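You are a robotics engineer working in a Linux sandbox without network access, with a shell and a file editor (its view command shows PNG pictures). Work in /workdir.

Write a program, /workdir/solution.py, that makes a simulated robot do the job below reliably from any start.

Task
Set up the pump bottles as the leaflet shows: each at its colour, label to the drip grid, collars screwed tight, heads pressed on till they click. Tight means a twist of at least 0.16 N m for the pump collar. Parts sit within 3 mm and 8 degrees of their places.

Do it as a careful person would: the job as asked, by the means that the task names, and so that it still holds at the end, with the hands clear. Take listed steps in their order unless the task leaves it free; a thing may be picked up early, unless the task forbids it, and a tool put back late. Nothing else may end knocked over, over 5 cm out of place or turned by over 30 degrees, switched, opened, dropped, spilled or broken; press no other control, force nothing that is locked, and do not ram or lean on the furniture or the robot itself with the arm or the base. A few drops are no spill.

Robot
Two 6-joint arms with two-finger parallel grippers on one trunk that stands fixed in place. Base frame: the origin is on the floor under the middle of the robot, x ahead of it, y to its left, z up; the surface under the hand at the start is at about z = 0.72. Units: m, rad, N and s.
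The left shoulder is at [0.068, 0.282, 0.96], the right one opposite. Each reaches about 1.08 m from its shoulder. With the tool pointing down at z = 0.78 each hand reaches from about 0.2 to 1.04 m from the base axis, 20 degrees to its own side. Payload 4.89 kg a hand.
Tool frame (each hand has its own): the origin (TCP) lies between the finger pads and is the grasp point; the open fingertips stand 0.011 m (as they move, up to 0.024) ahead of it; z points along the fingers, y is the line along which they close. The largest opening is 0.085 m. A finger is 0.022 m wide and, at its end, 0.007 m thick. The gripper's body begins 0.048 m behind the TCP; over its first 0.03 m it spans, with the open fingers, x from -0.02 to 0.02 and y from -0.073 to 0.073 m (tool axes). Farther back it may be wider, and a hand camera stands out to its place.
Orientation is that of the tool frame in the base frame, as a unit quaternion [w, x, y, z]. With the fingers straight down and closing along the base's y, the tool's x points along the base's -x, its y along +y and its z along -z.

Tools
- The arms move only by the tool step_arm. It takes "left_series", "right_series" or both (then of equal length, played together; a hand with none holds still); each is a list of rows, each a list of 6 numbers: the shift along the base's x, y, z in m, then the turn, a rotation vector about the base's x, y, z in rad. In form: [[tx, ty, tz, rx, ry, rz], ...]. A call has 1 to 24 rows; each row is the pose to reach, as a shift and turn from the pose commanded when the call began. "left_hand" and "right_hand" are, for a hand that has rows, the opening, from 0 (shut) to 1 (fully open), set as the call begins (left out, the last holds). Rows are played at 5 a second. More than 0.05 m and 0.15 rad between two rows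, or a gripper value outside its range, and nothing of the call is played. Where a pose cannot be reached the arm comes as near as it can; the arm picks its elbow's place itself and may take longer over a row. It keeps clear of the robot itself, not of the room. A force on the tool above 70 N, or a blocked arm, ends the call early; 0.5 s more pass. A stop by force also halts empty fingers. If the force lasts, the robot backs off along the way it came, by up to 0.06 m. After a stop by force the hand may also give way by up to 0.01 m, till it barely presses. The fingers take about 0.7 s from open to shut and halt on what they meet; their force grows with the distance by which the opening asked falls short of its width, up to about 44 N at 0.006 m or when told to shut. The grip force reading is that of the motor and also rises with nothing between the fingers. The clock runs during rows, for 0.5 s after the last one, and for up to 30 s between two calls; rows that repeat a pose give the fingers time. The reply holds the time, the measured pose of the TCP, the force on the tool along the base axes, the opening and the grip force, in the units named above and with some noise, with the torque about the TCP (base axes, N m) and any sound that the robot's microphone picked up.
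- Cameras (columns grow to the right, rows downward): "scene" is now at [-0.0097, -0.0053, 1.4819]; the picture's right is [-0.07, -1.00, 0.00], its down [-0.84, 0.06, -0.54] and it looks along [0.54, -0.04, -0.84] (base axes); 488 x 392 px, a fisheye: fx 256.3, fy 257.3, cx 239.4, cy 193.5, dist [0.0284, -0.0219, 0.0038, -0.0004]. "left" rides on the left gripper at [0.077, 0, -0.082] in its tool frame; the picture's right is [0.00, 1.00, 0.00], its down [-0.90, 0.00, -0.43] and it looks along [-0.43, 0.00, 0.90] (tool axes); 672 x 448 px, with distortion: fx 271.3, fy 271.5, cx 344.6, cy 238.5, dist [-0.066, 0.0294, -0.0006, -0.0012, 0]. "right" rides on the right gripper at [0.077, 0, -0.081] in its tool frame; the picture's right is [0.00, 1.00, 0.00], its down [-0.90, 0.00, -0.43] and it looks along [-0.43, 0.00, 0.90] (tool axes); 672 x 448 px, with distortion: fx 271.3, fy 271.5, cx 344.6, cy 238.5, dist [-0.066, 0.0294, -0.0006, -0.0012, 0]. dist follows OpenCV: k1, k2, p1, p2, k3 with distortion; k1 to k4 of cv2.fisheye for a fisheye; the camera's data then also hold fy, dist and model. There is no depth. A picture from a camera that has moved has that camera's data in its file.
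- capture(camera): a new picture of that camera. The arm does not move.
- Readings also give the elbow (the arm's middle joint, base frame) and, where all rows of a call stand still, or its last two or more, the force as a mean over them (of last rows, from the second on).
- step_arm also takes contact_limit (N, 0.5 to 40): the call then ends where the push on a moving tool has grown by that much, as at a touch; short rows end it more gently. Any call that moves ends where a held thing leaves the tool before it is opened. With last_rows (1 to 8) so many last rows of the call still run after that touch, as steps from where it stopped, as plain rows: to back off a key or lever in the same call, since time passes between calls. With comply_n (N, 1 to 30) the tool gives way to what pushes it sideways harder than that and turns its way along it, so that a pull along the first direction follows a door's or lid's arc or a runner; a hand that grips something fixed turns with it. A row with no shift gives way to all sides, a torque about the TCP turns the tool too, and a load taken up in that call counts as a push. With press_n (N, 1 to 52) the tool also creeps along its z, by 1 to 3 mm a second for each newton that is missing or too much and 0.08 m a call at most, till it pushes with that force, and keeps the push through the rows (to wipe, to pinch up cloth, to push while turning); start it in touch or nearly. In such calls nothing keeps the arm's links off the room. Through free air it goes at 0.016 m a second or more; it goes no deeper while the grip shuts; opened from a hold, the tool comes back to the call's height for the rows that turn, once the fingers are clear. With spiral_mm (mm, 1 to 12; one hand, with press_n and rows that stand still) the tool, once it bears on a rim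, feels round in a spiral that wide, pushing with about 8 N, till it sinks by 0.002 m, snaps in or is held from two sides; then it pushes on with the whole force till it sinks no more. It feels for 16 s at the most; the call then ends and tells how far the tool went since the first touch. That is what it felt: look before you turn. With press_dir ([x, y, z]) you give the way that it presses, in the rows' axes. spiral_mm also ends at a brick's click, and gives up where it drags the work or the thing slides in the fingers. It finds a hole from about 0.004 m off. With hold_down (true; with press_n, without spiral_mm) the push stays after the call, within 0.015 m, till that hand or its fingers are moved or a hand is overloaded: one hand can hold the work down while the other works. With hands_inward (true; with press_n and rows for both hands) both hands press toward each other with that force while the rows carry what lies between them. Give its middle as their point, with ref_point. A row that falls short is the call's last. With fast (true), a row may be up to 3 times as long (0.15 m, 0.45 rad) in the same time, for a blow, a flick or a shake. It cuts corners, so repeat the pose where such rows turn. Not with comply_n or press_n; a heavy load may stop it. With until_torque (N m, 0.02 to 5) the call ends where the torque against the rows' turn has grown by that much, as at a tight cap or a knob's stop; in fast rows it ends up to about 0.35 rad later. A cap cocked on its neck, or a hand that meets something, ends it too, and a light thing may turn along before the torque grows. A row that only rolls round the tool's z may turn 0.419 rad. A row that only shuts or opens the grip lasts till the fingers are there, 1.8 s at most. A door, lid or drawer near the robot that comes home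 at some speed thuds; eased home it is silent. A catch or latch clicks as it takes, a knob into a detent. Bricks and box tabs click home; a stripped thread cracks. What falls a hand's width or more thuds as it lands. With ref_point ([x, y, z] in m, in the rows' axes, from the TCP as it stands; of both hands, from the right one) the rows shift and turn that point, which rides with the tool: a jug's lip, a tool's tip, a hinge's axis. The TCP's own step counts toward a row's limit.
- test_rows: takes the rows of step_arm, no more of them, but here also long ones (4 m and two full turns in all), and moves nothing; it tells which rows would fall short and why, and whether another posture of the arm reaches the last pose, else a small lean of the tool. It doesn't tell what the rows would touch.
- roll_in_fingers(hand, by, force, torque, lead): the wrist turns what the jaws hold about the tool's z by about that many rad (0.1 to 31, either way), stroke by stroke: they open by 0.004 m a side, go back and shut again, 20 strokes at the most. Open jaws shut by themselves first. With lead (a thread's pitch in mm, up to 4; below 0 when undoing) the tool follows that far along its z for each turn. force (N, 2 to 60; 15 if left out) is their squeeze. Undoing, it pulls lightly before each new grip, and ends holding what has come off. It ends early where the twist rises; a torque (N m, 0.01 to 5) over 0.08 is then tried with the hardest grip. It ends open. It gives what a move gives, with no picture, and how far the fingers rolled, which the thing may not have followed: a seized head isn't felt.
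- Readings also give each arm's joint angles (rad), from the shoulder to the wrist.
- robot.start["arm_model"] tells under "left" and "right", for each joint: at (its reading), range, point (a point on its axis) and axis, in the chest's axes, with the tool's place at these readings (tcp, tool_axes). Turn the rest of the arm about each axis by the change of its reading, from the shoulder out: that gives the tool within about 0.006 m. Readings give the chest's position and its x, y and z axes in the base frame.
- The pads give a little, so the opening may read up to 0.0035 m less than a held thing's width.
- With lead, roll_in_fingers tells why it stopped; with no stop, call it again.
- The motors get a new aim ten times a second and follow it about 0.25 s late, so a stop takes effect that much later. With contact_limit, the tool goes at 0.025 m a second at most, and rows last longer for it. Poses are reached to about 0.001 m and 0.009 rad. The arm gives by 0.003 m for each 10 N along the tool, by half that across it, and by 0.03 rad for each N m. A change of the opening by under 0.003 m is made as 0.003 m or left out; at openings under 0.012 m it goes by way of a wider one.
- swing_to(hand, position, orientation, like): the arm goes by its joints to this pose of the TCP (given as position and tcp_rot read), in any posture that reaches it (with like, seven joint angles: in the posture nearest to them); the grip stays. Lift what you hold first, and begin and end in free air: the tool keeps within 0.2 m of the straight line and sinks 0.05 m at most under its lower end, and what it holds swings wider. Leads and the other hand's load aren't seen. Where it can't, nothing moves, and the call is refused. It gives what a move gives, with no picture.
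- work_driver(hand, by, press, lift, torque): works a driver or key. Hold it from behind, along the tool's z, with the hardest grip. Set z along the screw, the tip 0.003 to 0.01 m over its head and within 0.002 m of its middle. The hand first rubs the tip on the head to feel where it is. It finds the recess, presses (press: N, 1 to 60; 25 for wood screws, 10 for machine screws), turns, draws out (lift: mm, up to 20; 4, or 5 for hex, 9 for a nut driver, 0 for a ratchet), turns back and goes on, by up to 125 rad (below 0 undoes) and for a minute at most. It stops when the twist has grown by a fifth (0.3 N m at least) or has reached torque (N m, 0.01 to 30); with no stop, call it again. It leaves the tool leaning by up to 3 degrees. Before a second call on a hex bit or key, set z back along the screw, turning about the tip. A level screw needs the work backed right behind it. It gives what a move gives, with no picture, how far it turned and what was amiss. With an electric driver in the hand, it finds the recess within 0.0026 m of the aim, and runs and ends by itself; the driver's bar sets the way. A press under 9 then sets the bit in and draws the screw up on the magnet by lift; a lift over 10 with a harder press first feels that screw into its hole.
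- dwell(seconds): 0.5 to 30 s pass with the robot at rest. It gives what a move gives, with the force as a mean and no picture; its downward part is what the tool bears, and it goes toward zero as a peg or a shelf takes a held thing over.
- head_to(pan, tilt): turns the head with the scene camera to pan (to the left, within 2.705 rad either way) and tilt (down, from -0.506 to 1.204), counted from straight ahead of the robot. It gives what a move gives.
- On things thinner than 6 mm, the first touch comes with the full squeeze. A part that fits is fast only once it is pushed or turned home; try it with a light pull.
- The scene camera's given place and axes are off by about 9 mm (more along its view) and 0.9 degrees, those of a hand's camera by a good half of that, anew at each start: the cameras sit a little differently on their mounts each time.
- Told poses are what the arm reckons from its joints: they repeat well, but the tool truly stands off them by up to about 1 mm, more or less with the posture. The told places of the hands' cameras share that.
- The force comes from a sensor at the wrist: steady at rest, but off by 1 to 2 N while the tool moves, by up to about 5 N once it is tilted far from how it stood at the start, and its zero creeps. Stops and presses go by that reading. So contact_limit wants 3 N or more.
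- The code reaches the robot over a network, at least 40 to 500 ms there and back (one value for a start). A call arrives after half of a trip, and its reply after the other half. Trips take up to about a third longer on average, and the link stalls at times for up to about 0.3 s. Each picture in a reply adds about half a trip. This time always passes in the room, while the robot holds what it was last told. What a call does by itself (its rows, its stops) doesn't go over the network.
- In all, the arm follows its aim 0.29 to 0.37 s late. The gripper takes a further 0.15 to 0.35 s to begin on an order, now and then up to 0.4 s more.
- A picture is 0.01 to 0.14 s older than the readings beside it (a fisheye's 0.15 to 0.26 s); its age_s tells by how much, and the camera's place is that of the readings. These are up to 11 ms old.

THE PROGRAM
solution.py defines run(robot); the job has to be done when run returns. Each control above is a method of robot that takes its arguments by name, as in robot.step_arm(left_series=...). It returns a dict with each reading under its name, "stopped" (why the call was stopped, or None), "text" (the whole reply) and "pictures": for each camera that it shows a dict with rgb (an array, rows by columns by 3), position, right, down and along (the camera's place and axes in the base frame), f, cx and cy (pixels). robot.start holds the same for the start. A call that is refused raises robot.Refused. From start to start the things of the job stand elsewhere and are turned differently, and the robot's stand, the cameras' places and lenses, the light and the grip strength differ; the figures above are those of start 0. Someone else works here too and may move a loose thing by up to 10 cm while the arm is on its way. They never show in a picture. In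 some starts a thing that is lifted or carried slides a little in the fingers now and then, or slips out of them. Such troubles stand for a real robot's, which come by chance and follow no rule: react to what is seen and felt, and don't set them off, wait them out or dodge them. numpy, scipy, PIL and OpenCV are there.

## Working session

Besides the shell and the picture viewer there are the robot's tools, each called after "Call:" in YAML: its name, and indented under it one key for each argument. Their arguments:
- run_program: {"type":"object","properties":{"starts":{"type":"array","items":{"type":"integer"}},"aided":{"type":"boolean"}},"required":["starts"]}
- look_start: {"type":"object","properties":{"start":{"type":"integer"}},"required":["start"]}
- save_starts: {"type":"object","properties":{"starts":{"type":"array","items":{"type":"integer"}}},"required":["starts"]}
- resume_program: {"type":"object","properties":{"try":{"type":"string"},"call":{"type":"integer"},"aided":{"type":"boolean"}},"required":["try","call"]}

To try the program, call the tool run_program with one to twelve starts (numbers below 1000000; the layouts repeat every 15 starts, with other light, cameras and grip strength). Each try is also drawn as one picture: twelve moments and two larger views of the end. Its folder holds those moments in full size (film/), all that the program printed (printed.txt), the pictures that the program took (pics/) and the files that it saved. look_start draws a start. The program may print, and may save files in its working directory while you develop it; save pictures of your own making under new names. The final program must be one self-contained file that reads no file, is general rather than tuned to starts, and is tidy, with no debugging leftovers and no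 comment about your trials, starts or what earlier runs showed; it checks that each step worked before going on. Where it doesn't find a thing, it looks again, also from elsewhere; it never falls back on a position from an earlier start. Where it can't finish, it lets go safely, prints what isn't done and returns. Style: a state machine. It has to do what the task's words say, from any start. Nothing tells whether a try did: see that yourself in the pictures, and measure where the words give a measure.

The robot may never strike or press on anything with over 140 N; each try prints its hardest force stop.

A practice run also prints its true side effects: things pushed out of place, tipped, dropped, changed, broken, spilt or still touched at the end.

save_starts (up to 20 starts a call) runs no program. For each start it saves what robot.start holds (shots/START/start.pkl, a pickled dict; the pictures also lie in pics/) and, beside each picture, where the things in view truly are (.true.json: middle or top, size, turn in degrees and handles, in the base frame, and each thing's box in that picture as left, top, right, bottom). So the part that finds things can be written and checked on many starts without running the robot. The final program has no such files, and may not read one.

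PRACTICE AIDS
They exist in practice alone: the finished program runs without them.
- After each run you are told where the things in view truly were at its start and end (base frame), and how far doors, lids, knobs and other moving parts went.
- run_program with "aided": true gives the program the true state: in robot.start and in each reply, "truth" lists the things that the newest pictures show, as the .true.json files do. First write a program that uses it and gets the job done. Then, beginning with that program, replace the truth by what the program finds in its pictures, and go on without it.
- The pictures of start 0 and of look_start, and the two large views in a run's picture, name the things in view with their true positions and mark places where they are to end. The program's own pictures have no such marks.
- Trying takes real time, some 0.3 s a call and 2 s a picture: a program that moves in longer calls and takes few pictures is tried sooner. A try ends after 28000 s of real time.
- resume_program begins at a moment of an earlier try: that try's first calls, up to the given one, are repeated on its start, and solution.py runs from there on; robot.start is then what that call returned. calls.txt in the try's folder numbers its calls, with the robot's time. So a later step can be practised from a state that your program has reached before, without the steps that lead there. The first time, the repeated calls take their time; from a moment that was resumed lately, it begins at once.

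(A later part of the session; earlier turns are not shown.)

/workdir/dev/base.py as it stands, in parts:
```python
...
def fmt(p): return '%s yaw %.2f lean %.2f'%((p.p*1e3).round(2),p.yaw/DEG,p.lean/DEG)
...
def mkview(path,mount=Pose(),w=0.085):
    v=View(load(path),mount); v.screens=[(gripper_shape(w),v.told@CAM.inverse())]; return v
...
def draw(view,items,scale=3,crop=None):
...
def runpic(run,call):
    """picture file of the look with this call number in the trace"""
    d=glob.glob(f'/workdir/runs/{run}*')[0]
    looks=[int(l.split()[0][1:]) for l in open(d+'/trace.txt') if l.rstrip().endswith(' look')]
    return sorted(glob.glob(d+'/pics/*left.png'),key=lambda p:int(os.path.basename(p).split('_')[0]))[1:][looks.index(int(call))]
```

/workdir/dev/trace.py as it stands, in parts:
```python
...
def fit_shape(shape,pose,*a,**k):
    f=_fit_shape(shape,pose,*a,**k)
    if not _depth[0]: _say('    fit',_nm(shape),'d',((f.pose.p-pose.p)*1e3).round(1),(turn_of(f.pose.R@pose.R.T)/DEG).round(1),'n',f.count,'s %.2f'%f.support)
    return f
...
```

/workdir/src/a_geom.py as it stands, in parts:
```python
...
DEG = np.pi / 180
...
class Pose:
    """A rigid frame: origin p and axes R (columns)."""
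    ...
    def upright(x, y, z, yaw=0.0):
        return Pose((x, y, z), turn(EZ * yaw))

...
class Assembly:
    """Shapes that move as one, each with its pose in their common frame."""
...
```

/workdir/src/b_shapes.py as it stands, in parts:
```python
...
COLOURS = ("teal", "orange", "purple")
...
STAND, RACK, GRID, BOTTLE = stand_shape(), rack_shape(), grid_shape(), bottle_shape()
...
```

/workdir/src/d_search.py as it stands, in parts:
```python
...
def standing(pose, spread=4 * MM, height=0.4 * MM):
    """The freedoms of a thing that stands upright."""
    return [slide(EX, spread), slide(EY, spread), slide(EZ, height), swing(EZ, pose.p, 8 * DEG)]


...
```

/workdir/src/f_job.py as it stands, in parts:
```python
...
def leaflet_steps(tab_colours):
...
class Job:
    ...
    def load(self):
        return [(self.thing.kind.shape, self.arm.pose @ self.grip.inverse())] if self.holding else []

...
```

```bash
cd /workdir && sed -n 1,400p runs/017_start0/trace.txt | cut -c1-190 | sed -n 45,400p
```

```text
    find BOTTLE 4.0s [983.9 242.9 724.3] y-128.6 l0.0 n522 s0.86
    find BOTTLE 4.4s [1074.9  356.4  724. ] y-127.6 l0.0 n742 s0.75
    find INSERT 3.1s [ 604.8 -129.9  813.4] y0.0 l0.0 n804 s0.61 | [ 559.5 -176.6  813.2] y0.0 l0.0 n733 s0.60 | [ 514.1 -223.2  813.2] y0.0 l0.0 n593 s0.59
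    find COLLAR 1.6s [ 510.  -116.6  724. ] y-0.0 l0.0 n288 s0.88 | [542.3 -64.6 724. ] y-0.0 l0.0 n255 s0.89 | [ 447.6 -162.   724. ] y-0.0 l0.0 n288 s0.81
    find HEAD 3.8s [491.6 -15.2 724.2] y-133.3 l0.0 n203 s0.80 | [444.3 -64.4 724.1] y-134.9 l0.0 n204 s0.79 | [ 397.1 -113.5  724.1] y-134.3 l0.0 n205 s0.79
CHOOSE 1 
APPROACH 1 drip grid in its frame
    plan 0.1s [936.2 374.4 724.5] y-128.8 l0.0 heading 51 tilt 0 stretch 0.768
  #22 t83 r14 o=56  [936.  374.4 894. ] j0.79 F [0.2, 0.2, 0.5] Tz 0.00 o56.4 
  #23 look
    find GRID 0.8s [936.4 375.2 724.6] y-128.9 l0.0 n302 s0.85
GRASP 1 drip grid in its frame
  #24 t87 r5   [937.  375.6 771. ] j0.80 F [0.6, 0.3, 0.0] Tz 0.01 o56.4 
  #25 t89 r6  conta=5 [937.5 375.9 754.4] j0.80 F [0.0, 0.4, 0.5] Tz 0.02 o56.4 
  #26 look
    fit GRID d [ 0.2  0.7 -0.2] [ 0.  0. -0.] n 604 s 0.82
  #27 t91 r3   [937.6 375.8 754.5] j0.79 F [0.0, 0.5, 0.4] Tz 0.01 o56.4 
  #28 t93 r1 o=0  [937.5 375.9 754.5] j0.79 F [-0.9, 0.2, 0.4] Tz 0.04 o35.9 
  #29 t95 r3   [936.4 375.8 784.1] j0.79 F [0.3, 0.3, -0.5] Tz -0.01 o35.9 
CARRY 1 drip grid in its frame
  #30 t99 r15   [674.9 131.4 899.4] j1.55 F [0.2, 0.8, -0.3] Tz 0.00 o35.9 
  #31 look
    fit GRID d [ 0.3  0.1 -0.2] [ 0.2 -0.1 -0. ] n 291 s 0.90
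    fit GRID d [ 0.3  0.2 -0.2] [ 0.2 -0.1 -0. ] n 291 s 0.92
    fit STAND+0 d [ 0.1 -0.2  0. ] [0. 0. 0.] n 224 s 1.00
SEAT 1 drip grid in its frame
  #32 t102 r6   [675.1 131.2 776.9] j1.54 F [0.2, 0.4, -0.2] Tz 0.01 o35.9 
  #33 look
    fit GRID d [ 0.   0.  -0.1] [ 0. -0. -0.] n 291 s 0.92
    fit GRID d [ 0.   0.  -0.1] [ 0. -0. -0.] n 291 s 0.92
    fit STAND+0 d [-0.1  0.9 -0.3] [ 0.  0. -0.] n 233 s 0.79
  #34 t104 r4   [676.  132.7 769.6] j1.54 F [-0.1, 0.5, -0.3] Tz 0.01 o35.9 
  #35 t106 r8  conta=4 [675.8 132.7 764.5] j1.54 F [0.0, 0.2, -0.2] Tz 0.00 o35.9 stopped in row 5 : touch; the commanded pose now lies on the row's line, as far along as the tool got
  #36 t108 r4   [675.7 132.7 776.4] j1.54 F [0.1, 0.1, -0.8] Tz 0.00 o35.9 
SEAT 2 drip grid in its frame
  #37 t109 r3   [675.6 131.9 776.6] j1.54 F [0.3, 0.9, -0.5] Tz -0.01 o35.9 
  #38 look
    fit GRID d [-0.  -0.1 -0.1] [-0.1 -0.   0. ] n 291 s 0.93
    fit GRID d [-0.  -0.1 -0.1] [-0.1  0.   0. ] n 291 s 0.94
    fit STAND+0 d [ 0.3 -0.2 -0.1] [ 0.  0. -0.] n 234 s 0.79
  #39 t112 r4   [675.5 133.  769.4] j1.54 F [0.4, 0.4, -0.5] Tz 0.00 o35.9 
  #40 t114 r8  conta=4 [675.8 132.9 764. ] j1.54 F [-0.5, 0.1, -0.5] Tz 0.00 o35.9 stopped in row 6 : touch; the commanded pose now lies on the row's line, as far along as the tool got
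  #41 t132 r3  press=8 spira=3 [673.8 136.1 761.4] j1.52 F [-2.7, -3.9, 7.3] Tz 0.34 o35.9 the left tool went since the first touch: [-0.0019, 0.0035, -0.0011]
  #42 t133 r3   [674.4 136.8 761.3] j1.52 F [-1.3, -2.5, 0.2] Tz 0.07 o35.9 
  #43 t135 r1 o=46  [674.5 138.9 761.2] j1.51 F [0.2, 0.4, 0.3] Tz 0.00 o46.0 
VERIFY 1 drip grid in its frame
  #44 t136 r3   [674.6 138.4 806.1] j1.51 F [0.1, 0.7, -0.3] Tz -0.02 o46.0 
  #45 t139 r5 o=85  [674.7 138.4 805.9] j1.53 F [-0.1, 0.7, -0.5] Tz -0.02 o84.7 
  #46 look
    fit STAND+0 d [-0.   1.6  0.1] [0.  0.  0.6] n 541 s 0.34
    find STAND+0 0.5s [715.2 123.5 719.8] y-106.4 l0.0 n541 s0.73
    fit GRID d [0.3 0.1 0.4] [-0.1  0.4 -0. ] n 302 s 0.98
    fit GRID d [ 0.3  0.1 -4. ] [-0.1  0.4 -0. ] n 302 s 0.96
    fit GRID d [-0.2  0.  -1. ] [ 0.2 -0.3 -0.1] n 302 s 0.34
CHOOSE 1 drip grid in its frame
APPROACH 1 orange bottle at its tab
    plan 0.1s [983.9 242.9 724.3] y-128.6 l0.0 heading 1 tilt 20 stretch 0.755
  #47 t145 r18 o=44  [971.2 243.2 894.9] j0.07 F [-1.3, 1.3, 1.2] Tz -0.07 o44.8 
  #48 look
    find BOTTLE 0.4s [984.3 243.7 724.4] y-129.2 l0.0 n245 s0.88
GRASP 1 orange bottle at its tab
  #49 t147 r2   [974.  243.  880.4] j0.06 F [-1.2, 1.5, 1.6] Tz -0.07 o44.8 
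  #50 t150 r9  conta=5 [979.3 243.3 850.2] j0.06 F [-1.4, 1.5, 1.5] Tz -0.07 o44.8 
  #51 look
    fit BOTTLE d [0.  0.1 0.1] [0.  0.  0.1] n 476 s 0.87
  #52 t152 r1 o=0  [979.3 243.3 850.2] j0.06 F [-1.5, 2.0, 1.2] Tz -0.09 o23.6 
  #53 t154 r3   [979.3 243.4 880.3] j0.06 F [-0.6, 1.5, 0.3] Tz -0.08 o23.6 
CARRY 1 orange bottle at its tab
  #54 t158 r13   [741.6 112.3 994.7] j0.70 F [-0.6, 1.5, 0.0] Tz -0.08 o23.6 
  #55 look
    fit BOTTLE d [0.6 0.2 0.3] [0.1 0.  0.3] n 189 s 0.80
    fit BOTTLE d [0.6 0.2 0.2] [0.1 0.1 0.4] n 188 s 0.80
    fit STAND+1 d [-0.4 -0.6 -0.3] [ 0.  0. -0.] n 650 s 0.80
SEAT 1 orange bottle at its tab
  #56 t160 r5   [741.  112.1 895.1] j0.69 F [-1.1, 1.1, 0.2] Tz -0.07 o23.6 
  #57 look
    fit BOTTLE d [-0.5 -0.2  0. ] [-0.1  0.3  0. ] n 188 s 0.82
    fit BOTTLE d [-0.6 -0.2 -0. ] [-0.1  0.4 -0. ] n 188 s 0.83
    fit STAND+1 d [-0.1  0.4  0.1] [0. 0. 0.] n 620 s 0.84
  #58 t163 r4   [740.6 112.1 887.9] j0.69 F [-1.1, 1.6, 0.7] Tz -0.07 o23.6 
  #59 t165 r7  conta=4 [740.8 112.3 862.6] j0.69 F [-0.7, 1.3, 0.5] Tz -0.05 o23.6 
  #60 t167 r7  conta=4 [741.  111.9 858. ] j0.69 F [-1.3, 1.2, 1.3] Tz -0.07 o23.6 stopped in row 6 : touch; the commanded pose now lies on the row's line, as far along as the tool got
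  #61 t169 r1 o=34  [741.  111.9 858. ] j0.69 F [-1.2, 1.1, 0.7] Tz -0.08 o34.4 
VERIFY 1 orange bottle at its tab
  #62 t170 r3   [733.2 109.2 902.7] j0.70 F [-0.8, 1.3, -0.1] Tz -0.09 o34.4 
  #63 t173 r5 o=85  [733.2 109.2 902.7] j0.70 F [-0.7, 1.6, 0.2] Tz -0.10 o85.1 
  #64 look
    fit STAND+1 d [ 0.3 -0.1  0.1] [ 0.  0. -0.] n 746 s 0.75
    fit BOTTLE d [ 0.  -0.   0.6] [-0.   0.1 -0.2] n 210 s 0.82
    fit BOTTLE d [-0.  -0.  -3.7] [ 0.  -0.  -0.2] n 210 s 0.83
    fit BOTTLE d [ 0.  -0.  -3.7] [ 0.  -0.1 -0.1] n 212 s 0.42
CHOOSE 1 orange bottle at its tab
APPROACH 1 teal bottle at its tab
    plan 0.0s [1029.2  299.8  724.1] y-128.5 l0.0 heading 2 tilt 20 stretch 0.790
  #65 t178 r13 o=44  [1014.1  299.3  902.7] j0.01 F [-1.2, 1.4, 0.6] Tz -0.08 o44.5 
  #66 look
    find BOTTLE 0.3s [1030.1  300.4  724.1] y-129.0 l0.0 n245 s0.91
GRASP 1 teal bottle at its tab
  #67 t180 r2   [1020.   300.   880.5] j0.00 F [-1.1, 1.5, 1.2] Tz -0.08 o44.5 
  #68 t183 r9  conta=5 [1025.4  299.8  850. ] j0.00 F [-1.2, 1.4, 1.3] Tz -0.06 o44.5 
  #69 look
    fit BOTTLE d [-0.3 -0.1  0.6] [0.  0.  0.1] n 476 s 0.86
  #70 t186 r3   [1024.6  301.2  849.7] j0.00 F [-1.2, 1.6, 1.2] Tz -0.09 o44.5 
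  #71 t188 r1 o=0  [1024.6  301.2  849.5] j0.00 F [-1.0, 1.2, 1.2] Tz -0.06 o23.6 
  #72 t190 r3   [1024.4  301.2  879.2] j0.00 F [-1.1, 1.5, 0.5] Tz -0.09 o23.6 
CARRY 1 teal bottle at its tab
  #73 t193 r14   [ 763.   184.  1003.1] j0.59 F [-1.1, 1.2, 0.3] Tz -0.10 o23.6 
  #74 look
    fit BOTTLE d [0.3 0.1 0.5] [-0.1  0.2 -0. ] n 188 s 0.71
    fit BOTTLE d [ 0.1 -0.   1.1] [-0.1  0.2  0.1] n 188 s 0.77
    fit STAND+2 d [-0.1 -0.3 -0.1] [0. 0. 0.] n 630 s 0.84
SEAT 1 teal bottle at its tab
  #75 t196 r5   [761.1 183.7 894.9] j0.59 F [-0.7, 1.1, 0.3] Tz -0.06 o23.6 
  #76 look
    fit BOTTLE d [-0.6 -0.1  0. ] [-0.1  0.3  0.1] n 187 s 0.78
    fit BOTTLE d [-0.9 -0.3  0.4] [-0.2  0.4  0.2] n 187 s 0.80
    fit STAND+2 d [0.1 0.7 0.4] [ 0.   0.  -0.1] n 592 s 0.81
  #77 t199 r4   [762.3 183.3 887.9] j0.59 F [-0.7, 1.5, 0.3] Tz -0.07 o23.6 
  #78 t201 r7  conta=4 [761.9 183.6 863. ] j0.59 F [-0.8, 1.5, 0.6] Tz -0.08 o23.6 
  #79 t203 r7  conta=4 [762.1 183.8 857.3] j0.59 F [-0.8, 1.1, 1.0] Tz -0.04 o23.6 stopped in row 6 : touch; the commanded pose now lies on the row's line, as far along as the tool got
  #80 t205 r1 o=34  [762.1 183.8 857.3] j0.59 F [-0.8, 1.3, 0.6] Tz -0.07 o34.4 
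VERIFY 1 teal bottle at its tab
  #81 t206 r3   [754.6 180.5 902.1] j0.60 F [-0.8, 1.5, 0.1] Tz -0.08 o34.4 
  #82 t209 r5 o=85  [754.8 180.8 901.9] j0.60 F [-0.8, 1.5, 0.0] Tz -0.08 o84.7 
  #83 look
    fit STAND+2 d [-0.2 -0.3 -0.2] [0. 0. 0.] n 678 s 0.78
    fit BOTTLE d [0.  0.  0.2] [-0.1  0.2 -0. ] n 209 s 0.88
    fit BOTTLE d [ 0.   0.  -4.1] [-0.   0.1 -0. ] n 209 s 0.87
    fit BOTTLE d [ 0.   0.  -4.3] [-0.1  0.1  0.1] n 212 s 0.40
CHOOSE 1 teal bottle at its tab
APPROACH 1 purple bottle at its tab
    plan 0.0s [1074.9  356.4  724. ] y-127.6 l0.0 heading 2 tilt 30 stretch 0.794
  #84 t214 r13 o=44  [1053.1  355.5  903.6] j-0.03 F [-1.8, 2.0, 1.4] Tz -0.16 o43.5 
  #85 look
    find BOTTLE 0.5s [1075.7  357.   724.1] y-128.9 l0.0 n245 s0.84
GRASP 1 purple bottle at its tab
  #86 t216 r2   [1060.2  356.9  879.7] j-0.06 F [-2.0, 1.7, 1.5] Tz -0.12 o43.5 
  #87 t219 r9  conta=5 [1068.3  356.4  849.5] j-0.05 F [-1.5, 1.9, 1.5] Tz -0.14 o43.5 
  #88 look
    fit BOTTLE d [-0.3  0.   0.4] [ 0.  0. -0.] n 467 s 0.83
  #89 t222 r1 o=0  [1068.2  356.4  849.4] j-0.05 F [-1.5, 1.9, 1.9] Tz -0.13 o23.6 
  #90 t223 r3   [1068.   356.6  879.2] j-0.05 F [-1.5, 1.8, 0.7] Tz -0.15 o23.6 
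CARRY 1 purple bottle at its tab
  #91 t228 r19   [ 718.3   39.1 1003.2] j0.81 F [-1.1, 1.9, 0.4] Tz -0.14 o23.6 
  #92 look
    fit BOTTLE d [0.5 0.  0.6] [ 0.   0.2 -0. ] n 182 s 0.90
    fit BOTTLE d [ 0.4 -0.   0.7] [ 0.1  0.1 -0. ] n 182 s 0.89
    fit STAND+3 d [-0.  -0.5 -0.1] [0.  0.  0.1] n 980 s 0.80
SEAT 1 purple bottle at its tab
  #93 t231 r5   [717.3  38.5 895.1] j0.81 F [-1.3, 1.5, 0.6] Tz -0.14 o23.6 
  #94 look
    fit BOTTLE d [-0.9 -0.2  0.1] [-0.1  0.4  0.1] n 182 s 0.85
    fit BOTTLE d [-1.  -0.3  0.1] [-0.1  0.5  0.1] n 182 s 0.87
    fit STAND+3 d [0.1 0.5 0.2] [ 0.  0. -0.] n 998 s 0.83
  #95 t233 r4   [717.3  39.6 887.4] j0.80 F [-1.3, 1.9, 0.6] Tz -0.16 o23.6 
  #96 t236 r7  conta=4 [716.8  39.8 862.3] j0.80 F [-1.5, 1.8, 0.3] Tz -0.14 o23.6 
  #97 t238 r7  conta=4 [717.5  39.2 857.1] j0.80 F [-1.5, 1.9, 1.6] Tz -0.13 o23.6 stopped in row 6 : touch; the commanded pose now lies on the row's line, as far along as the tool got
  #98 t239 r1 o=34  [717.5  39.2 857. ] j0.80 F [-1.6, 1.7, 1.1] Tz -0.14 o34.4 
VERIFY 1 purple bottle at its tab
  #99 t241 r3   [705.5  34.7 902.4] j0.81 F [-1.5, 1.9, 0.3] Tz -0.18 o34.4 
  #100 t244 r5 o=85  [705.6  34.7 902.4] j0.81 F [-1.6, 1.9, 0.5] Tz -0.18 o85.1 
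  #101 look
    fit STAND+3 d [-0.2 -0.1 -0.1] [0. 0. 0.] n 1040 s 0.80
    fit BOTTLE d [-0.   0.   0.3] [-0.2  0.1 -0.5] n 203 s 0.80
    fit BOTTLE d [-0.   0.  -4.1] [-0.2  0.  -0.5] n 204 s 0.80
    fit BOTTLE d [-0.   0.   1.3] [-0.2 -0.1 -0.4] n 206 s 0.33
CHOOSE 1 purple bottle at its tab
APPROACH 1 insert in the teal bottle
    plan 0.1s [ 604.8 -129.9  813.4] y-120.0 l0.0 heading -30 tilt 0 stretch 0.674
  #102 t249 r13 o=34  [ 605.  -129.8  902.3] j0.10 F [0.1, 0.6, -0.2] Tz 0.01 o33.6 
  #103 look
    find INSERT 0.2s [ 605.2 -129.9  813.4] y-120.0 l0.0 n112 s0.84
GRASP 1 insert in the teal bottle
  #104 t251 r2   [ 604.2 -129.7  878.6] j0.09 F [-0.3, 0.4, 0.2] Tz 0.02 o33.6 
  #105 t254 r10  conta=5 [ 604.5 -129.7  842.4] j0.09 F [0.0, 0.3, 0.1] Tz 0.01 o33.6 
  #106 look
    fit INSERT d [ 0.3 -0.1 -1. ] [0. 0. 0.] n 226 s 0.81
  #107 t256 r3   [ 605.6 -130.   841.1] j0.09 F [-0.2, 0.6, 0.3] Tz 0.01 o33.6 
  #108 t258 r1 o=0  [ 605.5 -130.   841.3] j0.09 F [-0.3, 0.3, 0.6] Tz 0.02 o13.7 
  #109 t261 r7   [ 604.7 -129.6  936.2] j0.09 F [0.2, 0.4, -0.8] Tz -0.01 o13.7 
CARRY 1 insert in the teal bottle
  #110 t264 r14   [766.6 186.1 990. ] j-0.15 F [-0.4, 0.0, -0.1] Tz -0.01 o13.7 
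  #111 look
    fit INSERT d [-0.7 -0.  -0. ] [-0.1  0.1  0. ] n 139 s 0.88
    fit INSERT d [-0.9  0.   0.1] [-0.   0.3  0. ] n 140 s 0.90
    fit STAND+4 d [ 0.2 -0.3 -0.2] [ 0.   0.  -0.2] n 1373 s 0.82
SEAT 1 insert in the teal bottle
  #112 t267 r3   [767.9 185.9 968.2] j-0.15 F [0.0, 0.4, -0.1] Tz 0.02 o13.7 
  #113 look
    fit INSERT d [-0. -0.  0.] [-0.  0.  0.] n 138 s 0.87
    fit INSERT d [-0.2  0.   0.3] [-0.1 -0.  -0. ] n 140 s 0.87
    fit STAND+4 d [0.2 0.1 0.1] [0.  0.  0.1] n 1327 s 0.78
    fit BOTTLE+0 d [ 0.2 -0.   0. ] [ 0.   0.  -0.3] n 212 s 0.95
  #114 t270 r4   [767.7 185.6 961.6] j-0.15 F [-0.4, 0.5, 0.0] Tz 0.01 o13.7 
  #115 t275 r21  conta=4 [767.8 185.5 880.3] j-0.15 F [-0.3, 0.2, 0.2] Tz 0.02 o13.7 
  #116 t277 r7  conta=4 [768.1 185.7 874.5] j-0.15 F [-0.2, 0.7, 0.5] Tz 0.02 o13.7 stopped in row 6 : touch; the commanded pose now lies on the row's line, as far along as the tool got
  #117 t278 r1 o=24  [768.1 185.7 874.6] j-0.15 F [-0.1, 0.8, 0.4] Tz 0.01 o24.3 
VERIFY 1 insert in the teal bottle
  #118 t280 r3   [767.8 185.7 919.4] j-0.15 F [-0.6, 0.5, -0.5] Tz -0.03 o24.3 
  #119 t283 r5 o=85  [767.9 185.7 919.1] j-0.15 F [-0.2, 0.7, -0.5] Tz -0.03 o85.1 
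  #120 look
    fit STAND+4 d [0.  0.3 0.3] [0. 0. 0.] n 1310 s 0.74
    fit BOTTLE+0 d [-0.1 -0.1  0. ] [ 0.   0.  -0.3] n 117 s 0.95
    fit INSERT d [-0.1 -0.2  0.8] [ 0.2 -0.1  0. ] n 100 s 0.94
    fit INSERT d [-0.1 -0.2 -3.4] [ 0.2 -0.1  0. ] n 100 s 0.91
    fit INSERT d [-0.1 -0.1 -7.7] [ 0.2 -0.2  0. ] n 100 s 0.88
CHOOSE 1 insert in the teal bottle
APPROACH 1 insert in the orange bottle
    plan 0.1s [ 559.5 -176.6  813.2] y-135.0 l0.0 heading -45 tilt 0 stretch 0.678
  #121 t288 r15 o=34  [ 559.  -176.3  926.2] j-0.08 F [0.1, 0.9, -0.4] Tz 0.00 o34.0 
  #122 look
    find INSERT 0.2s [ 559.8 -176.6  813.2] y-135.0 l0.0 n109 s0.76
GRASP 1 insert in the orange bottle
  #123 t290 r3   [ 559.5 -176.6  878.3] j-0.08 F [0.0, 0.7, 0.1] Tz 0.02 o34.0 
  #124 t293 r10  conta=5 [ 559.4 -176.7  842.1] j-0.08 F [-0.4, 0.4, 0.3] Tz 0.01 o34.0 
  #125 look
    fit INSERT d [ 0.3 -0.1 -0.9] [0. 0. 0.] n 227 s 0.74
  #126 t296 r1 o=0  [ 559.4 -176.7  842.2] j-0.08 F [-0.2, 0.4, 0.3] Tz 0.02 o14.1 
  #127 t298 r7   [ 559.2 -176.7  937.4] j-0.08 F [0.2, 0.3, -0.6] Tz -0.02 o14.1 
CARRY 1 insert in the orange bottle
  #128 t302 r14   [ 746.2  113.8 1015.2] j-0.05 F [0.1, 0.6, -0.1] Tz 0.00 o14.1 
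  #129 look
    fit INSERT d [-0.6 -0.4 -0. ] [-0.1  0.   0. ] n 139 s 0.88
    fit INSERT d [-1.1 -0.3  0.6] [-0.2 -0.3 -0. ] n 138 s 0.88
    fit STAND+5 d [-0.3 -0.2 -0.4] [0.  0.  0.1] n 1383 s 0.83
SEAT 1 insert in the orange bottle
  #130 t304 r4   [745.5 114.  969.6] j-0.05 F [0.0, 0.4, -0.2] Tz 0.01 o14.1 
  #131 look
    fit INSERT d [-0.1  0.   0. ] [ 0.   0.1 -0. ] n 139 s 0.88
    fit INSERT d [-0.5  0.1  0.6] [ 0. -0.  0.] n 139 s 0.89
    fit STAND+5 d [ 0.1 -0.2 -0.1] [0. 0. 0.] n 1344 s 0.78
    fit BOTTLE+0 d [ 0.3 -0.2  0. ] [ 0.   0.  -0.4] n 214 s 0.96
  #132 t307 r4   [746.8 114.  961.9] j-0.04 F [-0.1, 0.5, 0.1] Tz 0.02 o14.1 
  #133 t312 r21  conta=4 [746.8 114.1 880.2] j-0.04 F [0.0, 0.2, 0.2] Tz 0.02 o14.1 
  #134 t314 r7  conta=4 [747.1 113.8 875. ] j-0.04 F [-0.3, 0.5, 0.0] Tz 0.01 o14.1 stopped in row 6 : touch; the commanded pose now lies on the row's line, as far along as the tool got
  #135 t316 r1 o=24  [747.1 113.8 875. ] j-0.04 F [0.1, 0.1, -0.2] Tz 0.01 o24.3 
VERIFY 1 insert in the orange bottle
  #136 t318 r3   [747.  113.8 920.2] j-0.04 F [0.2, 0.4, -0.6] Tz -0.01 o24.3 
  #137 t320 r5 o=85  [747.  113.9 920.1] j-0.04 F [-0.2, 0.7, -0.7] Tz -0.01 o85.1 
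  #138 look
    fit STAND+5 d [0.1 0.2 0.1] [ 0.  0. -0.] n 1336 s 0.73
    fit BOTTLE+0 d [-0.2 -0.1  0. ] [ 0.   0.  -0.8] n 118 s 0.86
    fit INSERT d [0.1 0.1 2. ] [-0.  0.  0.] n 98 s 0.83
    fit INSERT d [ 0.   0.1 -2.3] [-0.1 -0.   0. ] n 98 s 0.83
    fit INSERT d [-0.   0.1 -6.6] [-0.1 -0.1  0. ] n 98 s 0.82
CHOOSE 1 insert in the orange bottle
APPROACH 1 insert in the purple bottle
    plan 0.1s [ 514.1 -223.2  813.2] y-135.0 l0.0 heading -45 tilt 0 stretch 0.687
  #139 t325 r15 o=34  [ 513.8 -223.5  927. ] j-0.00 F [0.4, 0.7, -0.2] Tz 0.00 o34.0 
  #140 look
    find INSERT 0.2s [ 514.4 -223.2  813.1] y-135.0 l0.0 n109 s0.83
GRASP 1 insert in the purple bottle
  #141 t328 r3   [ 514.5 -222.5  877.9] j-0.01 F [-0.1, 0.5, 0.0] Tz 0.01 o34.0 
  #142 t331 r10  conta=5 [ 514.5 -222.7  841.9] j-0.01 F [0.2, 0.5, 0.6] Tz 0.00 o34.0 
  #143 look
    fit INSERT d [ 0.3 -0.  -0.2] [0. 0. 0.] n 250 s 0.78
  #144 t333 r1 o=0  [ 514.5 -222.8  841.9] j-0.01 F [0.2, 0.4, 0.3] Tz 0.02 o14.1 
  #145 t336 r7   [ 514.2 -222.3  936.4] j-0.01 F [0.1, -0.1, -0.5] Tz -0.01 o14.1 
CARRY 1 insert in the purple bottle
  #146 t339 r14   [ 724.3   43.  1016.6] j0.06 F [-0.2, 0.5, -0.2] Tz 0.00 o14.1 
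  #147 look
    fit INSERT d [-0.3  0.2 -0. ] [-0.2 -0.  -0. ] n 138 s 0.84
    fit INSERT d [-0.7  0.3  0.4] [-0.2 -0.2 -0. ] n 137 s 0.89
    fit STAND+6 d [-0.1 -0.2 -0.3] [0.  0.  0.1] n 1416 s 0.79
SEAT 1 insert in the purple bottle
  #148 t342 r4   [724.7  42.6 968.4] j0.04 F [0.0, 0.6, 0.3] Tz -0.01 o14.1 
  #149 look
    fit INSERT d [-0. -0.  0.] [-0.1  0.1  0. ] n 138 s 0.85
    fit INSERT d [-0.1  0.   0.1] [-0.   0.2  0. ] n 138 s 0.83
    fit STAND+6 d [ 0.3 -0.1  0. ] [ 0.   0.  -0.1] n 1360 s 0.78
    fit BOTTLE+0 d [0.2 0.  0. ] [ 0.   0.  -0.8] n 219 s 0.94
  #150 t345 r4   [725.7  41.9 961. ] j0.05 F [-0.3, 0.9, 0.6] Tz 0.01 o14.1 
  #151 t350 r21  conta=4 [725.5  41.8 880.3] j0.05 F [-0.1, 0.4, 0.1] Tz 0.02 o14.1 
  #152 t352 r7  conta=4 [725.9  41.7 874.7] j0.05 F [-0.1, 0.5, 1.0] Tz 0.01 o14.1 stopped in row 6 : touch; the commanded pose now lies on the row's line, as far along as the tool got
  #153 t353 r1 o=24  [725.9  41.7 874.6] j0.05 F [-0.1, 0.6, 0.4] Tz 0.02 o24.3 
VERIFY 1 insert in the purple bottle
  #154 t355 r3   [725.4  42.  918.9] j0.05 F [0.1, 0.3, -0.3] Tz -0.01 o24.3 
  #155 t358 r5 o=85  [725.2  41.8 919.8] j0.05 F [0.0, 0.3, -0.3] Tz -0.01 o85.1 
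  #156 look
    fit STAND+6 d [-0.2  0.2  0.1] [ 0.   0.  -0.1] n 1345 s 0.69
    find STAND+6 2.0s [715.2 123.1 719.8] y-106.5 l0.0 n1345 s0.72
    fit BOTTLE+0 d [0.1 0.3 0. ] [ 0.   0.  -0.2] n 122 s 0.84
    fit INSERT d [-0.1 -0.3  2.2] [ 0.3 -0.1  0. ] n 100 s 0.90
    fit INSERT d [-0.1 -0.3 -2. ] [ 0.3 -0.1  0. ] n 100 s 0.88
    fit INSERT d [-0.1 -0.3 -6.2] [ 0.3 -0.2  0. ] n 100 s 0.84
CHOOSE 1 insert in the purple bottle
APPROACH 1 collar tight on the teal bottle
    plan 0.3s [542.3 -64.6 724. ] y-165.0 l0.0 heading -75 tilt 0 stretch 0.571
  #157 t365 r13 o=52  [542.5 -64.4 927.7] j-0.72 F [0.3, 0.4, -0.3] Tz 0.00 o52.4 
  #158 look
    find COLLAR 0.1s [542.5 -64.7 724. ] y-165.0 l0.0 n96 s0.92
GRASP 1 collar tight on the teal bottle
  #159 t367 r5   [542.  -64.5 786.9] j-0.72 F [0.1, 0.3, 0.2] Tz 0.00 o52.4 
  #160 t370 r10  conta=5 [541.9 -64.4 749.9] j-0.72 F [-0.1, -0.1, 0.2] Tz 0.02 o52.4 
  #161 look
    fit COLLAR d [-0.1 -0.1  0.8] [0. 0. 0.] n 192 s 0.87
  #162 t373 r1 o=0  [541.9 -64.3 750. ] j-0.72 F [-0.1, 0.0, 0.5] Tz 0.01 o32.5 
  #163 t374 r2   [542.  -64.7 775.3] j-0.72 F [-0.1, 0.1, -0.2] Tz -0.01 o32.5 
CARRY 1 collar tight on the teal bottle
  #164 t379 r16   [767.2 185.6 927.7] j-0.15 F [-0.2, -0.3, -0.2] Tz 0.00 o32.5 
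  #165 look
    fit COLLAR d [ 0.3 -0.2 -0. ] [0.  0.1 0. ] n 92 s 0.95
    fit COLLAR d [ 0.3 -0.1 -0.1] [0.3 0.9 0. ] n 92 s 0.86
    fit STAND+7 d [ 0.1  0.1 -0.3] [0.  0.  0.1] n 1353 s 0.71
SEAT 1 collar tight on the teal bottle
  #166 t381 r3   [766.2 186.7 912.4] j-0.14 F [-0.1, 0.1, 0.0] Tz 0.00 o32.5 
  #167 look
    fit COLLAR d [ 0.1 -0.1 -0. ] [0.  0.1 0. ] n 92 s 0.92
    fit COLLAR d [ 0.1 -0.  -0.1] [0.2 0.7 0. ] n 92 s 0.86
    fit STAND+7 d [ 0.2  0.1 -0.2] [0.  0.  0.1] n 1311 s 0.68
    find STAND+7 2.2s [715.5 123.3 719.5] y-106.4 l0.0 n1309 s0.69
    fit BOTTLE+1 d [-0.1 -0.4  0. ] [ 0.   0.  -0.9] n 172 s 0.86
  #168 t386 r4   [767.4 186.2 904.5] j-0.15 F [-0.1, 0.2, 0.5] Tz 0.02 o32.5 
  #169 t389 r8  conta=4 [766.5 186.3 873.8] j-0.15 F [0.2, 0.3, 0.0] Tz 0.01 o32.5 
  #170 t390 r11  conta=4 [766.8 186.5 868.9] j-0.15 F [-0.1, 0.1, 1.0] Tz 0.00 o32.5 stopped in row 5 : touch; the commanded pose now lies on the row's line, as far along as the tool got
  #171 t392 r1 o=42  [766.8 186.5 868.9] j-0.15 F [0.0, 0.2, 0.2] Tz 0.01 o42.4 
VERIFY 1 collar tight on the teal bottle
  #172 t394 r3   [766.8 186.7 913.6] j-0.15 F [-0.1, 0.2, -0.1] Tz 0.00 o42.4 
  #173 t396 r5 o=85  [766.7 186.5 914. ] j-0.15 F [-0.3, 0.2, -0.4] Tz 0.00 o85.1 
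  #174 look
    fit STAND+7 d [-0.2  0.1 -0.2] [ 0.  0. -0.] n 1359 s 0.64
    find STAND+7 2.0s [715.3 123.4 719.3] y-106.4 l0.0 n1358 s0.64
    fit BOTTLE+1 d [-0.1 -0.4  0. ] [0.  0.  0.3] n 151 s 0.84
    fit COLLAR d [ 0.  -0.   1.5] [0. 0. 0.] n 56 s 0.16
    fit COLLAR d [-0.  -0.  -1.5] [ 0. -0. -0.] n 57 s 0.25
    fit COLLAR d [0. 0. 1.] [-0.  0.  0.] n 64 s 0.50
APPROACH 2 collar tight on the teal bottle
    plan 0.1s [767.2 185.8 843.3] y-91.4 l0.0 heading -1 tilt 0 stretch 0.651
  #175 t402 r7 o=52  [767.6 185.9 927. ] j0.11 F [0.1, 0.1, -0.2] Tz 0.01 o52.1 
  #176 look
    find COLLAR 0.0s [767.7 186.2 843.3] y-91.4 l0.0 n64 s0.78
GRASP 2 collar tight on the teal bottle
  #177 t404 r2   [767.3 185.9 906.3] j0.11 F [-0.2, 0.1, 0.5] Tz 0.01 o52.1 
  #178 t406 r10  conta=5 [767.4 186.  869. ] j0.11 F [0.1, -0.2, 0.3] Tz 0.02 o52.1 
  #179 look
    fit COLLAR d [ 0.4 -0.2 -0.7] [-0.  0. -0.] n 120 s 0.76
  #180 t409 r1 o=0  [767.4 186.  869.1] j0.11 F [0.1, -0.2, 0.3] Tz 0.02 o31.2 
  #181 t410 r2   [767.7 185.9 894.6] j0.11 F [-0.1, 0.4, -0.9] Tz -0.01 o31.2 
CARRY 2 collar tight on the teal bottle
  #182 t413 r7   [766.3 186.1 927.4] j-0.15 F [0.3, 0.2, -0.3] Tz 0.00 o31.2 
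  #183 look
    fit COLLAR d [-0.  -0.1 -0. ] [0.  0.1 0. ] n 84 s 0.69
    fit COLLAR d [-0.3 -0.   0. ] [0.3 1.  0. ] n 84 s 0.65
    fit STAND+7 d [0.1 0.  0. ] [0.  0.  0.2] n 1351 s 0.61
    find STAND+7 2.3s [715.4 123.4 719.3] y-106.2 l0.0 n1351 s0.61
SEAT 2 collar tight on the teal bottle
  #184 t418 r3   [766.5 187.1 912.6] j-0.16 F [-0.1, 0.3, -0.3] Tz 0.00 o31.2 
  #185 look
    fit COLLAR d [ 0. -0. -0.] [0.  0.1 0. ] n 84 s 0.76
    fit COLLAR d [-0.3  0.1  0.2] [0.3 1.  0. ] n 84 s 0.69
    fit STAND+7 d [-0.1 -0.1  0. ] [ 0.   0.  -0.1] n 1312 s 0.61
    find STAND+7 2.2s [715.2 123.5 719.8] y-106.4 l0.0 n1311 s0.61
    fit BOTTLE+1 d [ 0.  -0.1  0. ] [0.  0.  3.3] n 175 s 0.22
  #186 t422 r4   [766.4 185.7 905.1] j-0.14 F [0.0, 0.0, -0.1] Tz 0.02 o31.2 
  #187 t424 r8  conta=4 [766.6 186.  897. ] j-0.14 F [0.2, 0.4, 1.3] Tz 0.03 o31.2 stopped in row 4 : touch; the commanded pose now lies on the row's line, as far along as the tool got
  #188 t442 r3  press=8 spira=3 [767.4 187.3 895.2] j-0.16 F [-2.7, -0.6, 9.1] Tz -0.02 o31.2 the left tool went since the first touch: [0.0007, 0.0011, -0.002]
```

```bash
cd /workdir && sed -n 1,44p runs/017_start0/trace.txt | cut -c1-190 | grep -v look; cat dev/t17.py; cat runs/017_start0/printed.txt; grep -n "SEAT . drip" -A8 runs/016_start*/trace.txt runs/017_start13/trace.txt runs/015*/trace.txt | cut -c1-170
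```

```text
PARK 1 
  #1 t3 r13   [ 350.3 -550.  1100.1] j-0.85 F [-0.4, -0.1, -0.9] Tz 0.00 o85.1 
SURVEY 1 
  #2 t6 r10 o=85  [ 637.9  470.7 1080.2] j-0.24 F [0.1, 0.4, 0.5] Tz -0.01 o85.1 
  #4 t10 r12 o=85  [ 586.2  174.7 1079.9] j-0.23 F [0.0, 0.5, 0.2] Tz 0.00 o85.1 
  #6 t14 r12 o=85  [ 392.3  -54.9 1079.5] j-0.23 F [0.3, 0.7, 0.1] Tz 0.01 o85.1 
  #8 t18 r10 o=85  [ 506.7 -219.5 1079.5] j-0.18 F [-0.4, 0.8, 1.5] Tz -0.01 o85.1 
  #10 t23 r15 o=85  [ 766.8   90.5 1080.2] j-0.18 F [-0.7, 1.0, 0.7] Tz -0.02 o85.1 
  #12 t27 r15 o=85  [ 836.9  488.2 1080.2] j-0.18 F [-1.2, 0.7, 0.9] Tz -0.05 o85.1 
    find STAND+0 1.3s [726.3 118.5 721.4] y-105.2 l0.8 n611 s0.87
    find STAND+0 0.7s [722.6 117.4 721.4] y-104.7 l0.5 n611 s0.87
    find STAND+0 0.5s [719.6 117.4 718.2] y-104.8 l0.6 n611 s0.87
    find STAND+0 0.8s 
    find STAND+0 0.8s [721.5 115.5 719. ] y-105.0 l1.1 n504 s0.86
    find STAND+0 1.1s 
CALIBRATE 1 
  #14 t37 r15   [721.5 121.2 892.1] j1.20 F [0.2, 0.1, 0.1] Tz 0.01 o85.1 
  #16 t42 r16   [663.9 133.  880.8] j-0.02 F [-1.2, 1.4, 2.0] Tz -0.07 o85.1 
  #18 t46 r14   [720.6 113.9 892.8] j-1.15 F [-0.7, 0.4, 0.1] Tz 0.00 o85.1 
  #20 t50 r14   [748.  110.4 889.3] j-0.02 F [0.4, 0.2, -0.6] Tz 0.01 o85.1 
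    find STAND 0.3s [726.3 118.4 721.3] y-105.2 l0.8 n611 s0.87
    find STAND 0.4s [722.6 117.5 721.4] y-104.8 l0.5 n611 s0.87
    find STAND 0.3s [719.5 117.4 718.3] y-104.8 l0.6 n611 s0.87
    find STAND 0.0s 
    find STAND 0.2s [721.5 115.5 719. ] y-105.0 l1.1 n504 s0.86
    find STAND 0.0s 
    find STAND 0.3s [718.5 122.8 719.5] y-105.0 l0.8 n611 s0.84
    find STAND 0.4s 
    find STAND 0.3s [717.7 116.7 719.8] y-105.0 l0.8 n611 s0.82
    find STAND 0.3s [720.3 119.6 718.9] y-104.9 l1.0 n611 s0.80
    fit STAND d [-0.   0.   0.1] [0. 0. 0.] n 4957 s 0.85
TAKE_STOCK 1 
    find GRID 5.2s [936.2 374.4 724.5] y51.2 l0.0 n1202 s0.93
    find BOTTLE 3.2s [1029.2  299.8  724.1] y-128.5 l0.0 n630 s0.75
exec(open('/workdir/dev/base.py').read()); exec(open('/workdir/src/f_job.py').read())
mp,mR,sp,sR=pickle.load(open('/tmp/mo0.pkl','rb')); S=Pose(sp,sR); M=Pose(mp,mR)
ims=[]
for c in (104,106):
    v=mkview(runpic('016_start0',c if c==106 else 104),M,.0137); T=v.told@CAM.inverse()
    P=T@INSERT_KIND.grip(np.pi/2,0).inverse()
    f=fit_shape(INSERT,P,[v],standing(P,.5*MM,.1*MM)); print(f.support,(f.pose.p-P.p)*1e3); P=f.pose
    im=draw(v,[(INSERT,P)],scale=7,crop=(305,205,390,345))
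    for z in (-84,-80,-40,-35,-30,-25):
        q=(v.project(P.at((0,0,z*MM)))-(305,205)+.5)*7; cv2.putText(im,'- %d'%z,(int(q[0])+90,int(q[1])+4),0,.5,(255,255,0),1)
    ims.append(im)
cv2.imwrite('/tmp/m.png',tile(ims,2)[...,::-1])
def freed(T,pose,play):
    ahead, across, along = T.R.T; pads=T.at(EZ*18*MM)
    return [slide(ahead, max(play, 0.7) * MM), slide(across, 0.5 * MM), slide(along, play * MM),swing(across, pads, 1.5 * play * DEG), swing(ahead, pads, 0.3 * DEG)]
for r in ((3,2,1.5),(9,6,4,2,1.5)):
    f=fit_shape(INSERT,P,[v],freed(T,P,2.5),r); print(f.support,f.count,((f.pose.p-P.p)@T.R*1e3).round(2),(turn_of(f.pose.R@P.R.T)@T.R/DEG).round(2))
Not done: head clicked onto the purple bottle
runs/016_start0/trace.txt:70:SEAT 1 drip grid in its frame
runs/016_start0/trace.txt-71-  #32 t102 r6   [674.9 131.3 776.9] j1.54 F [0.0, 0.7, -0.6] Tz 0.02 o35.9 
runs/016_start0/trace.txt-72-  #33 look
runs/016_start0/trace.txt-73-    fit GRID d [-0. -0. -0.] [-0. -0. -0.] n 291 s 0.93
runs/016_start0/trace.txt-74-    fit GRID d [-0.  -0.  -0.1] [ 0. -0. -0.] n 291 s 0.93
runs/016_start0/trace.txt-75-    fit STAND+0 d [-0.2  0.6 -0.2] [0.  0.  0.1] n 192 s 0.83
runs/016_start0/trace.txt-76-  #34 t104 r4   [675.  131.4 769.5] j1.54 F [0.3, 0.5, -0.2] Tz 0.02 o35.9 
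runs/016_start0/trace.txt-77-  #35 t107 r8  conta=4 [675.3 131.6 762.2] j1.54 F [0.2, 0.6, 0.5] Tz 0.02 o35.9 stopped in row 7 : touch; the commanded pose now lies on the
runs/016_start0/trace.txt-78-  #36 t108 r1 o=46  [675.2 131.7 762.2] j1.54 F [-0.1, 0.7, 0.3] Tz 0.01 o46.0 
--
runs/016_start13/trace.txt:69:SEAT 1 drip grid in its frame
runs/016_start13/trace.txt-70-  #31 t91 r6   [672.  133.6 777. ] j1.38 F [-0.8, 1.0, -0.8] Tz 0.01 o36.1 
runs/016_start13/trace.txt-71-  #32 look
runs/016_start13/trace.txt-72-    fit GRID d [-0.  -0.1  0. ] [-0. -0.  0.] n 291 s 0.95
runs/016_start13/trace.txt-73-    fit GRID d [-0.  -0.1  0. ] [-0. -0.  0.] n 291 s 0.94
runs/016_start13/trace.txt-74-    fit STAND+0 d [-0.2  0.2  0. ] [0. 0. 0.] n 198 s 0.92
runs/016_start13/trace.txt-75-  #33 t92 r4   [671.8 134.5 770.2] j1.38 F [-0.2, 0.2, -0.7] Tz 0.01 o36.1 
runs/016_start13/trace.txt-76-  #34 t94 r8  conta=4 [671.8 134.4 764.1] j1.38 F [-1.2, -0.7, -1.8] Tz -0.01 o36.1 stopped in row 6 : touch; the commanded pose now lies on
runs/016_start13/trace.txt-77-  #35 t96 r1 o=46  [671.8 134.3 764.2] j1.38 F [-1.1, -0.5, -1.2] Tz -0.01 o46.0 
--
runs/016_start3/trace.txt:69:SEAT 1 drip grid in its frame
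runs/016_start3/trace.txt-70-  #31 t101 r6   [735.1 180.4 776.6] j0.94 F [-0.1, 0.4, -0.4] Tz 0.00 o36.0 
runs/016_start3/trace.txt-71-  #32 look
runs/016_start3/trace.txt-72-    fit GRID d [ 0.1  0.1 -0.1] [ 0. -0. -0.] n 291 s 0.86
runs/016_start3/trace.txt-73-    fit GRID d [ 0.2  0.2 -0.3] [ 0.1 -0.1 -0. ] n 291 s 0.87
runs/016_start3/trace.txt-74-    fit STAND+0 d [ 0.1  0.1 -0.1] [0. 0. 0.] n 225 s 0.81
runs/016_start3/trace.txt-75-  #33 t104 r4   [735.5 180.1 769. ] j0.94 F [-0.1, 0.4, -0.7] Tz -0.01 o36.0 
runs/016_start3/trace.txt-76-  #34 t106 r8  conta=4 [735.2 180.3 762.7] j0.94 F [0.1, 0.3, 0.2] Tz 0.00 o36.0 stopped in row 6 : touch; the commanded pose now lies on the
runs/016_start3/trace.txt-77-  #35 t107 r1 o=46  [735.2 180.3 762.7] j0.94 F [0.0, 0.1, 0.1] Tz 0.00 o45.8 
--
runs/017_start13/trace.txt:69:SEAT 1 drip grid in its frame
runs/017_start13/trace.txt-70-  #31 t93 r6   [671.4 133.5 776.8] j1.38 F [-1.3, 0.2, -0.7] Tz 0.02 o36.1 
runs/017_start13/trace.txt-71-  #32 look
runs/017_start13/trace.txt-72-    fit GRID d [-0. -0.  0.] [-0. -0.  0.] n 291 s 0.94
runs/017_start13/trace.txt-73-    fit GRID d [-0.1 -0.1  0.2] [-0.1  0.   0. ] n 291 s 0.93
runs/017_start13/trace.txt-74-    fit STAND+0 d [-0.2  0.3 -0.3] [ 0.  0. -0.] n 217 s 0.93
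runs/017_start13/trace.txt-75-  #33 t94 r4   [671.4 133.3 769.7] j1.38 F [-1.0, 0.3, -1.4] Tz 0.02 o36.1 
runs/017_start13/trace.txt-76-  #34 t97 r8  conta=4 [671.5 133.3 761.9] j1.38 F [-0.2, 0.3, -1.3] Tz 0.01 o36.1 stopped in row 7 : touch; the commanded pose now lies on t
runs/017_start13/trace.txt-77-  #35 t98 r1 o=46  [671.5 133.3 761.9] j1.38 F [0.1, 0.4, -0.8] Tz 0.01 o46.0 
--
runs/015_start0/trace.txt:70:SEAT 1 drip grid in its frame
runs/015_start0/trace.txt-71-  #32 t103 r6   [674.7 130.4 776.9] j1.55 F [0.0, 0.6, -0.4] Tz 0.01 o35.9 
runs/015_start0/trace.txt-72-  #33 look
runs/015_start0/trace.txt-73-    fit GRID d [ 0.  -0.   0.1] [ 0.  -0.1 -0. ] n 291 s 0.93
runs/015_start0/trace.txt-74-    fit GRID d [ 0.  -0.   0.1] [ 0. -0. -0.] n 291 s 0.92
runs/015_start0/trace.txt-75-    fit STAND d [ 0.1  0.7 -0.2] [ 0.  0. -0.] n 234 s 0.81
runs/015_start0/trace.txt-76-  #34 t105 r4   [675.8 131.6 769. ] j1.54 F [0.2, 0.6, -0.1] Tz 0.01 o35.9 
runs/015_start0/trace.txt-77-  #35 t107 r8  conta=4 [675.3 131.2 763. ] j1.54 F [0.1, 0.7, -0.5] Tz 0.00 o35.9 stopped in row 6 (left hand): the force on the tool changed
runs/015_start0/trace.txt-78-  #36 t109 r1 o=46  [675.3 131.1 763.1] j1.54 F [0.1, 0.7, 0.3] Tz -0.01 o46.0 
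```

```bash
cd /workdir && grep -h "fit STAND" runs/017_start13/trace.txt | awk '{print $2,$NF}' | tr '\n' ';'; echo; cat > dev/t18.py <<'E'
exec(open('/workdir/dev/base.py').read()); exec(open('/workdir/src/f_job.py').read())
mp,mR,sp,sR=pickle.load(open('/tmp/mo0.pkl','rb')); M=Pose(mp,mR)
S=Pose.upright(.7153,.1234,.7198,-106.4*DEG)
steps=leaflet_steps(COLOURS)
v=mkview(runpic('017_start0',174),M,.085)
A=Assembly([(STAND,Pose())]+[(s.kind.shape,s.seat) for s in steps[:7]])
f=fit_shape(A,S,[v],standing(S)); print(f.support,fmt(f.pose))
cv2.imwrite('/tmp/m.png',draw(v,[(A,f.pose)],scale=3,crop=(130,60,672,448))[...,::-1])
E
python3 dev/t18.py
```

```text
STAND 0.90;STAND+0 1.00;STAND+0 0.93;STAND+0 0.83;STAND+1 0.89;STAND+1 0.94;STAND+1 0.86;STAND+2 0.93;STAND+2 0.89;STAND+2 0.84;STAND+3 0.85;STAND+3 0.89;STAND+3 0.85;STAND+4 0.86;STAND+4 0.85;STAND+4 0.80;STAND+5 0.86;STAND+5 0.87;STAND+5 0.78;STAND+6 0.85;STAND+6 0.86;STAND+6 0.81;STAND+7 0.84;STAND+7 0.82;STAND+7 0.80;STAND+7 0.79;STAND+8 0.84;STAND+8 0.84;STAND+8 0.79;STAND+8 0.77;STAND+9 0.81;STAND+9 0.80;STAND+9 0.78;STAND+9 0.79;STAND+10 0.85;STAND+10 0.83;STAND+10 0.80;STAND+10 0.80;STAND+11 0.82;STAND+11 0.83;STAND+11 0.78;STAND+12 0.84;STAND+12 0.80;STAND+12 0.80;STAND+12 0.81;STAND+12 0.83;STAND+13 0.87;
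0.6358695652173914 [715.43 123.16 719.61] yaw -106.65 lean 0.00
```

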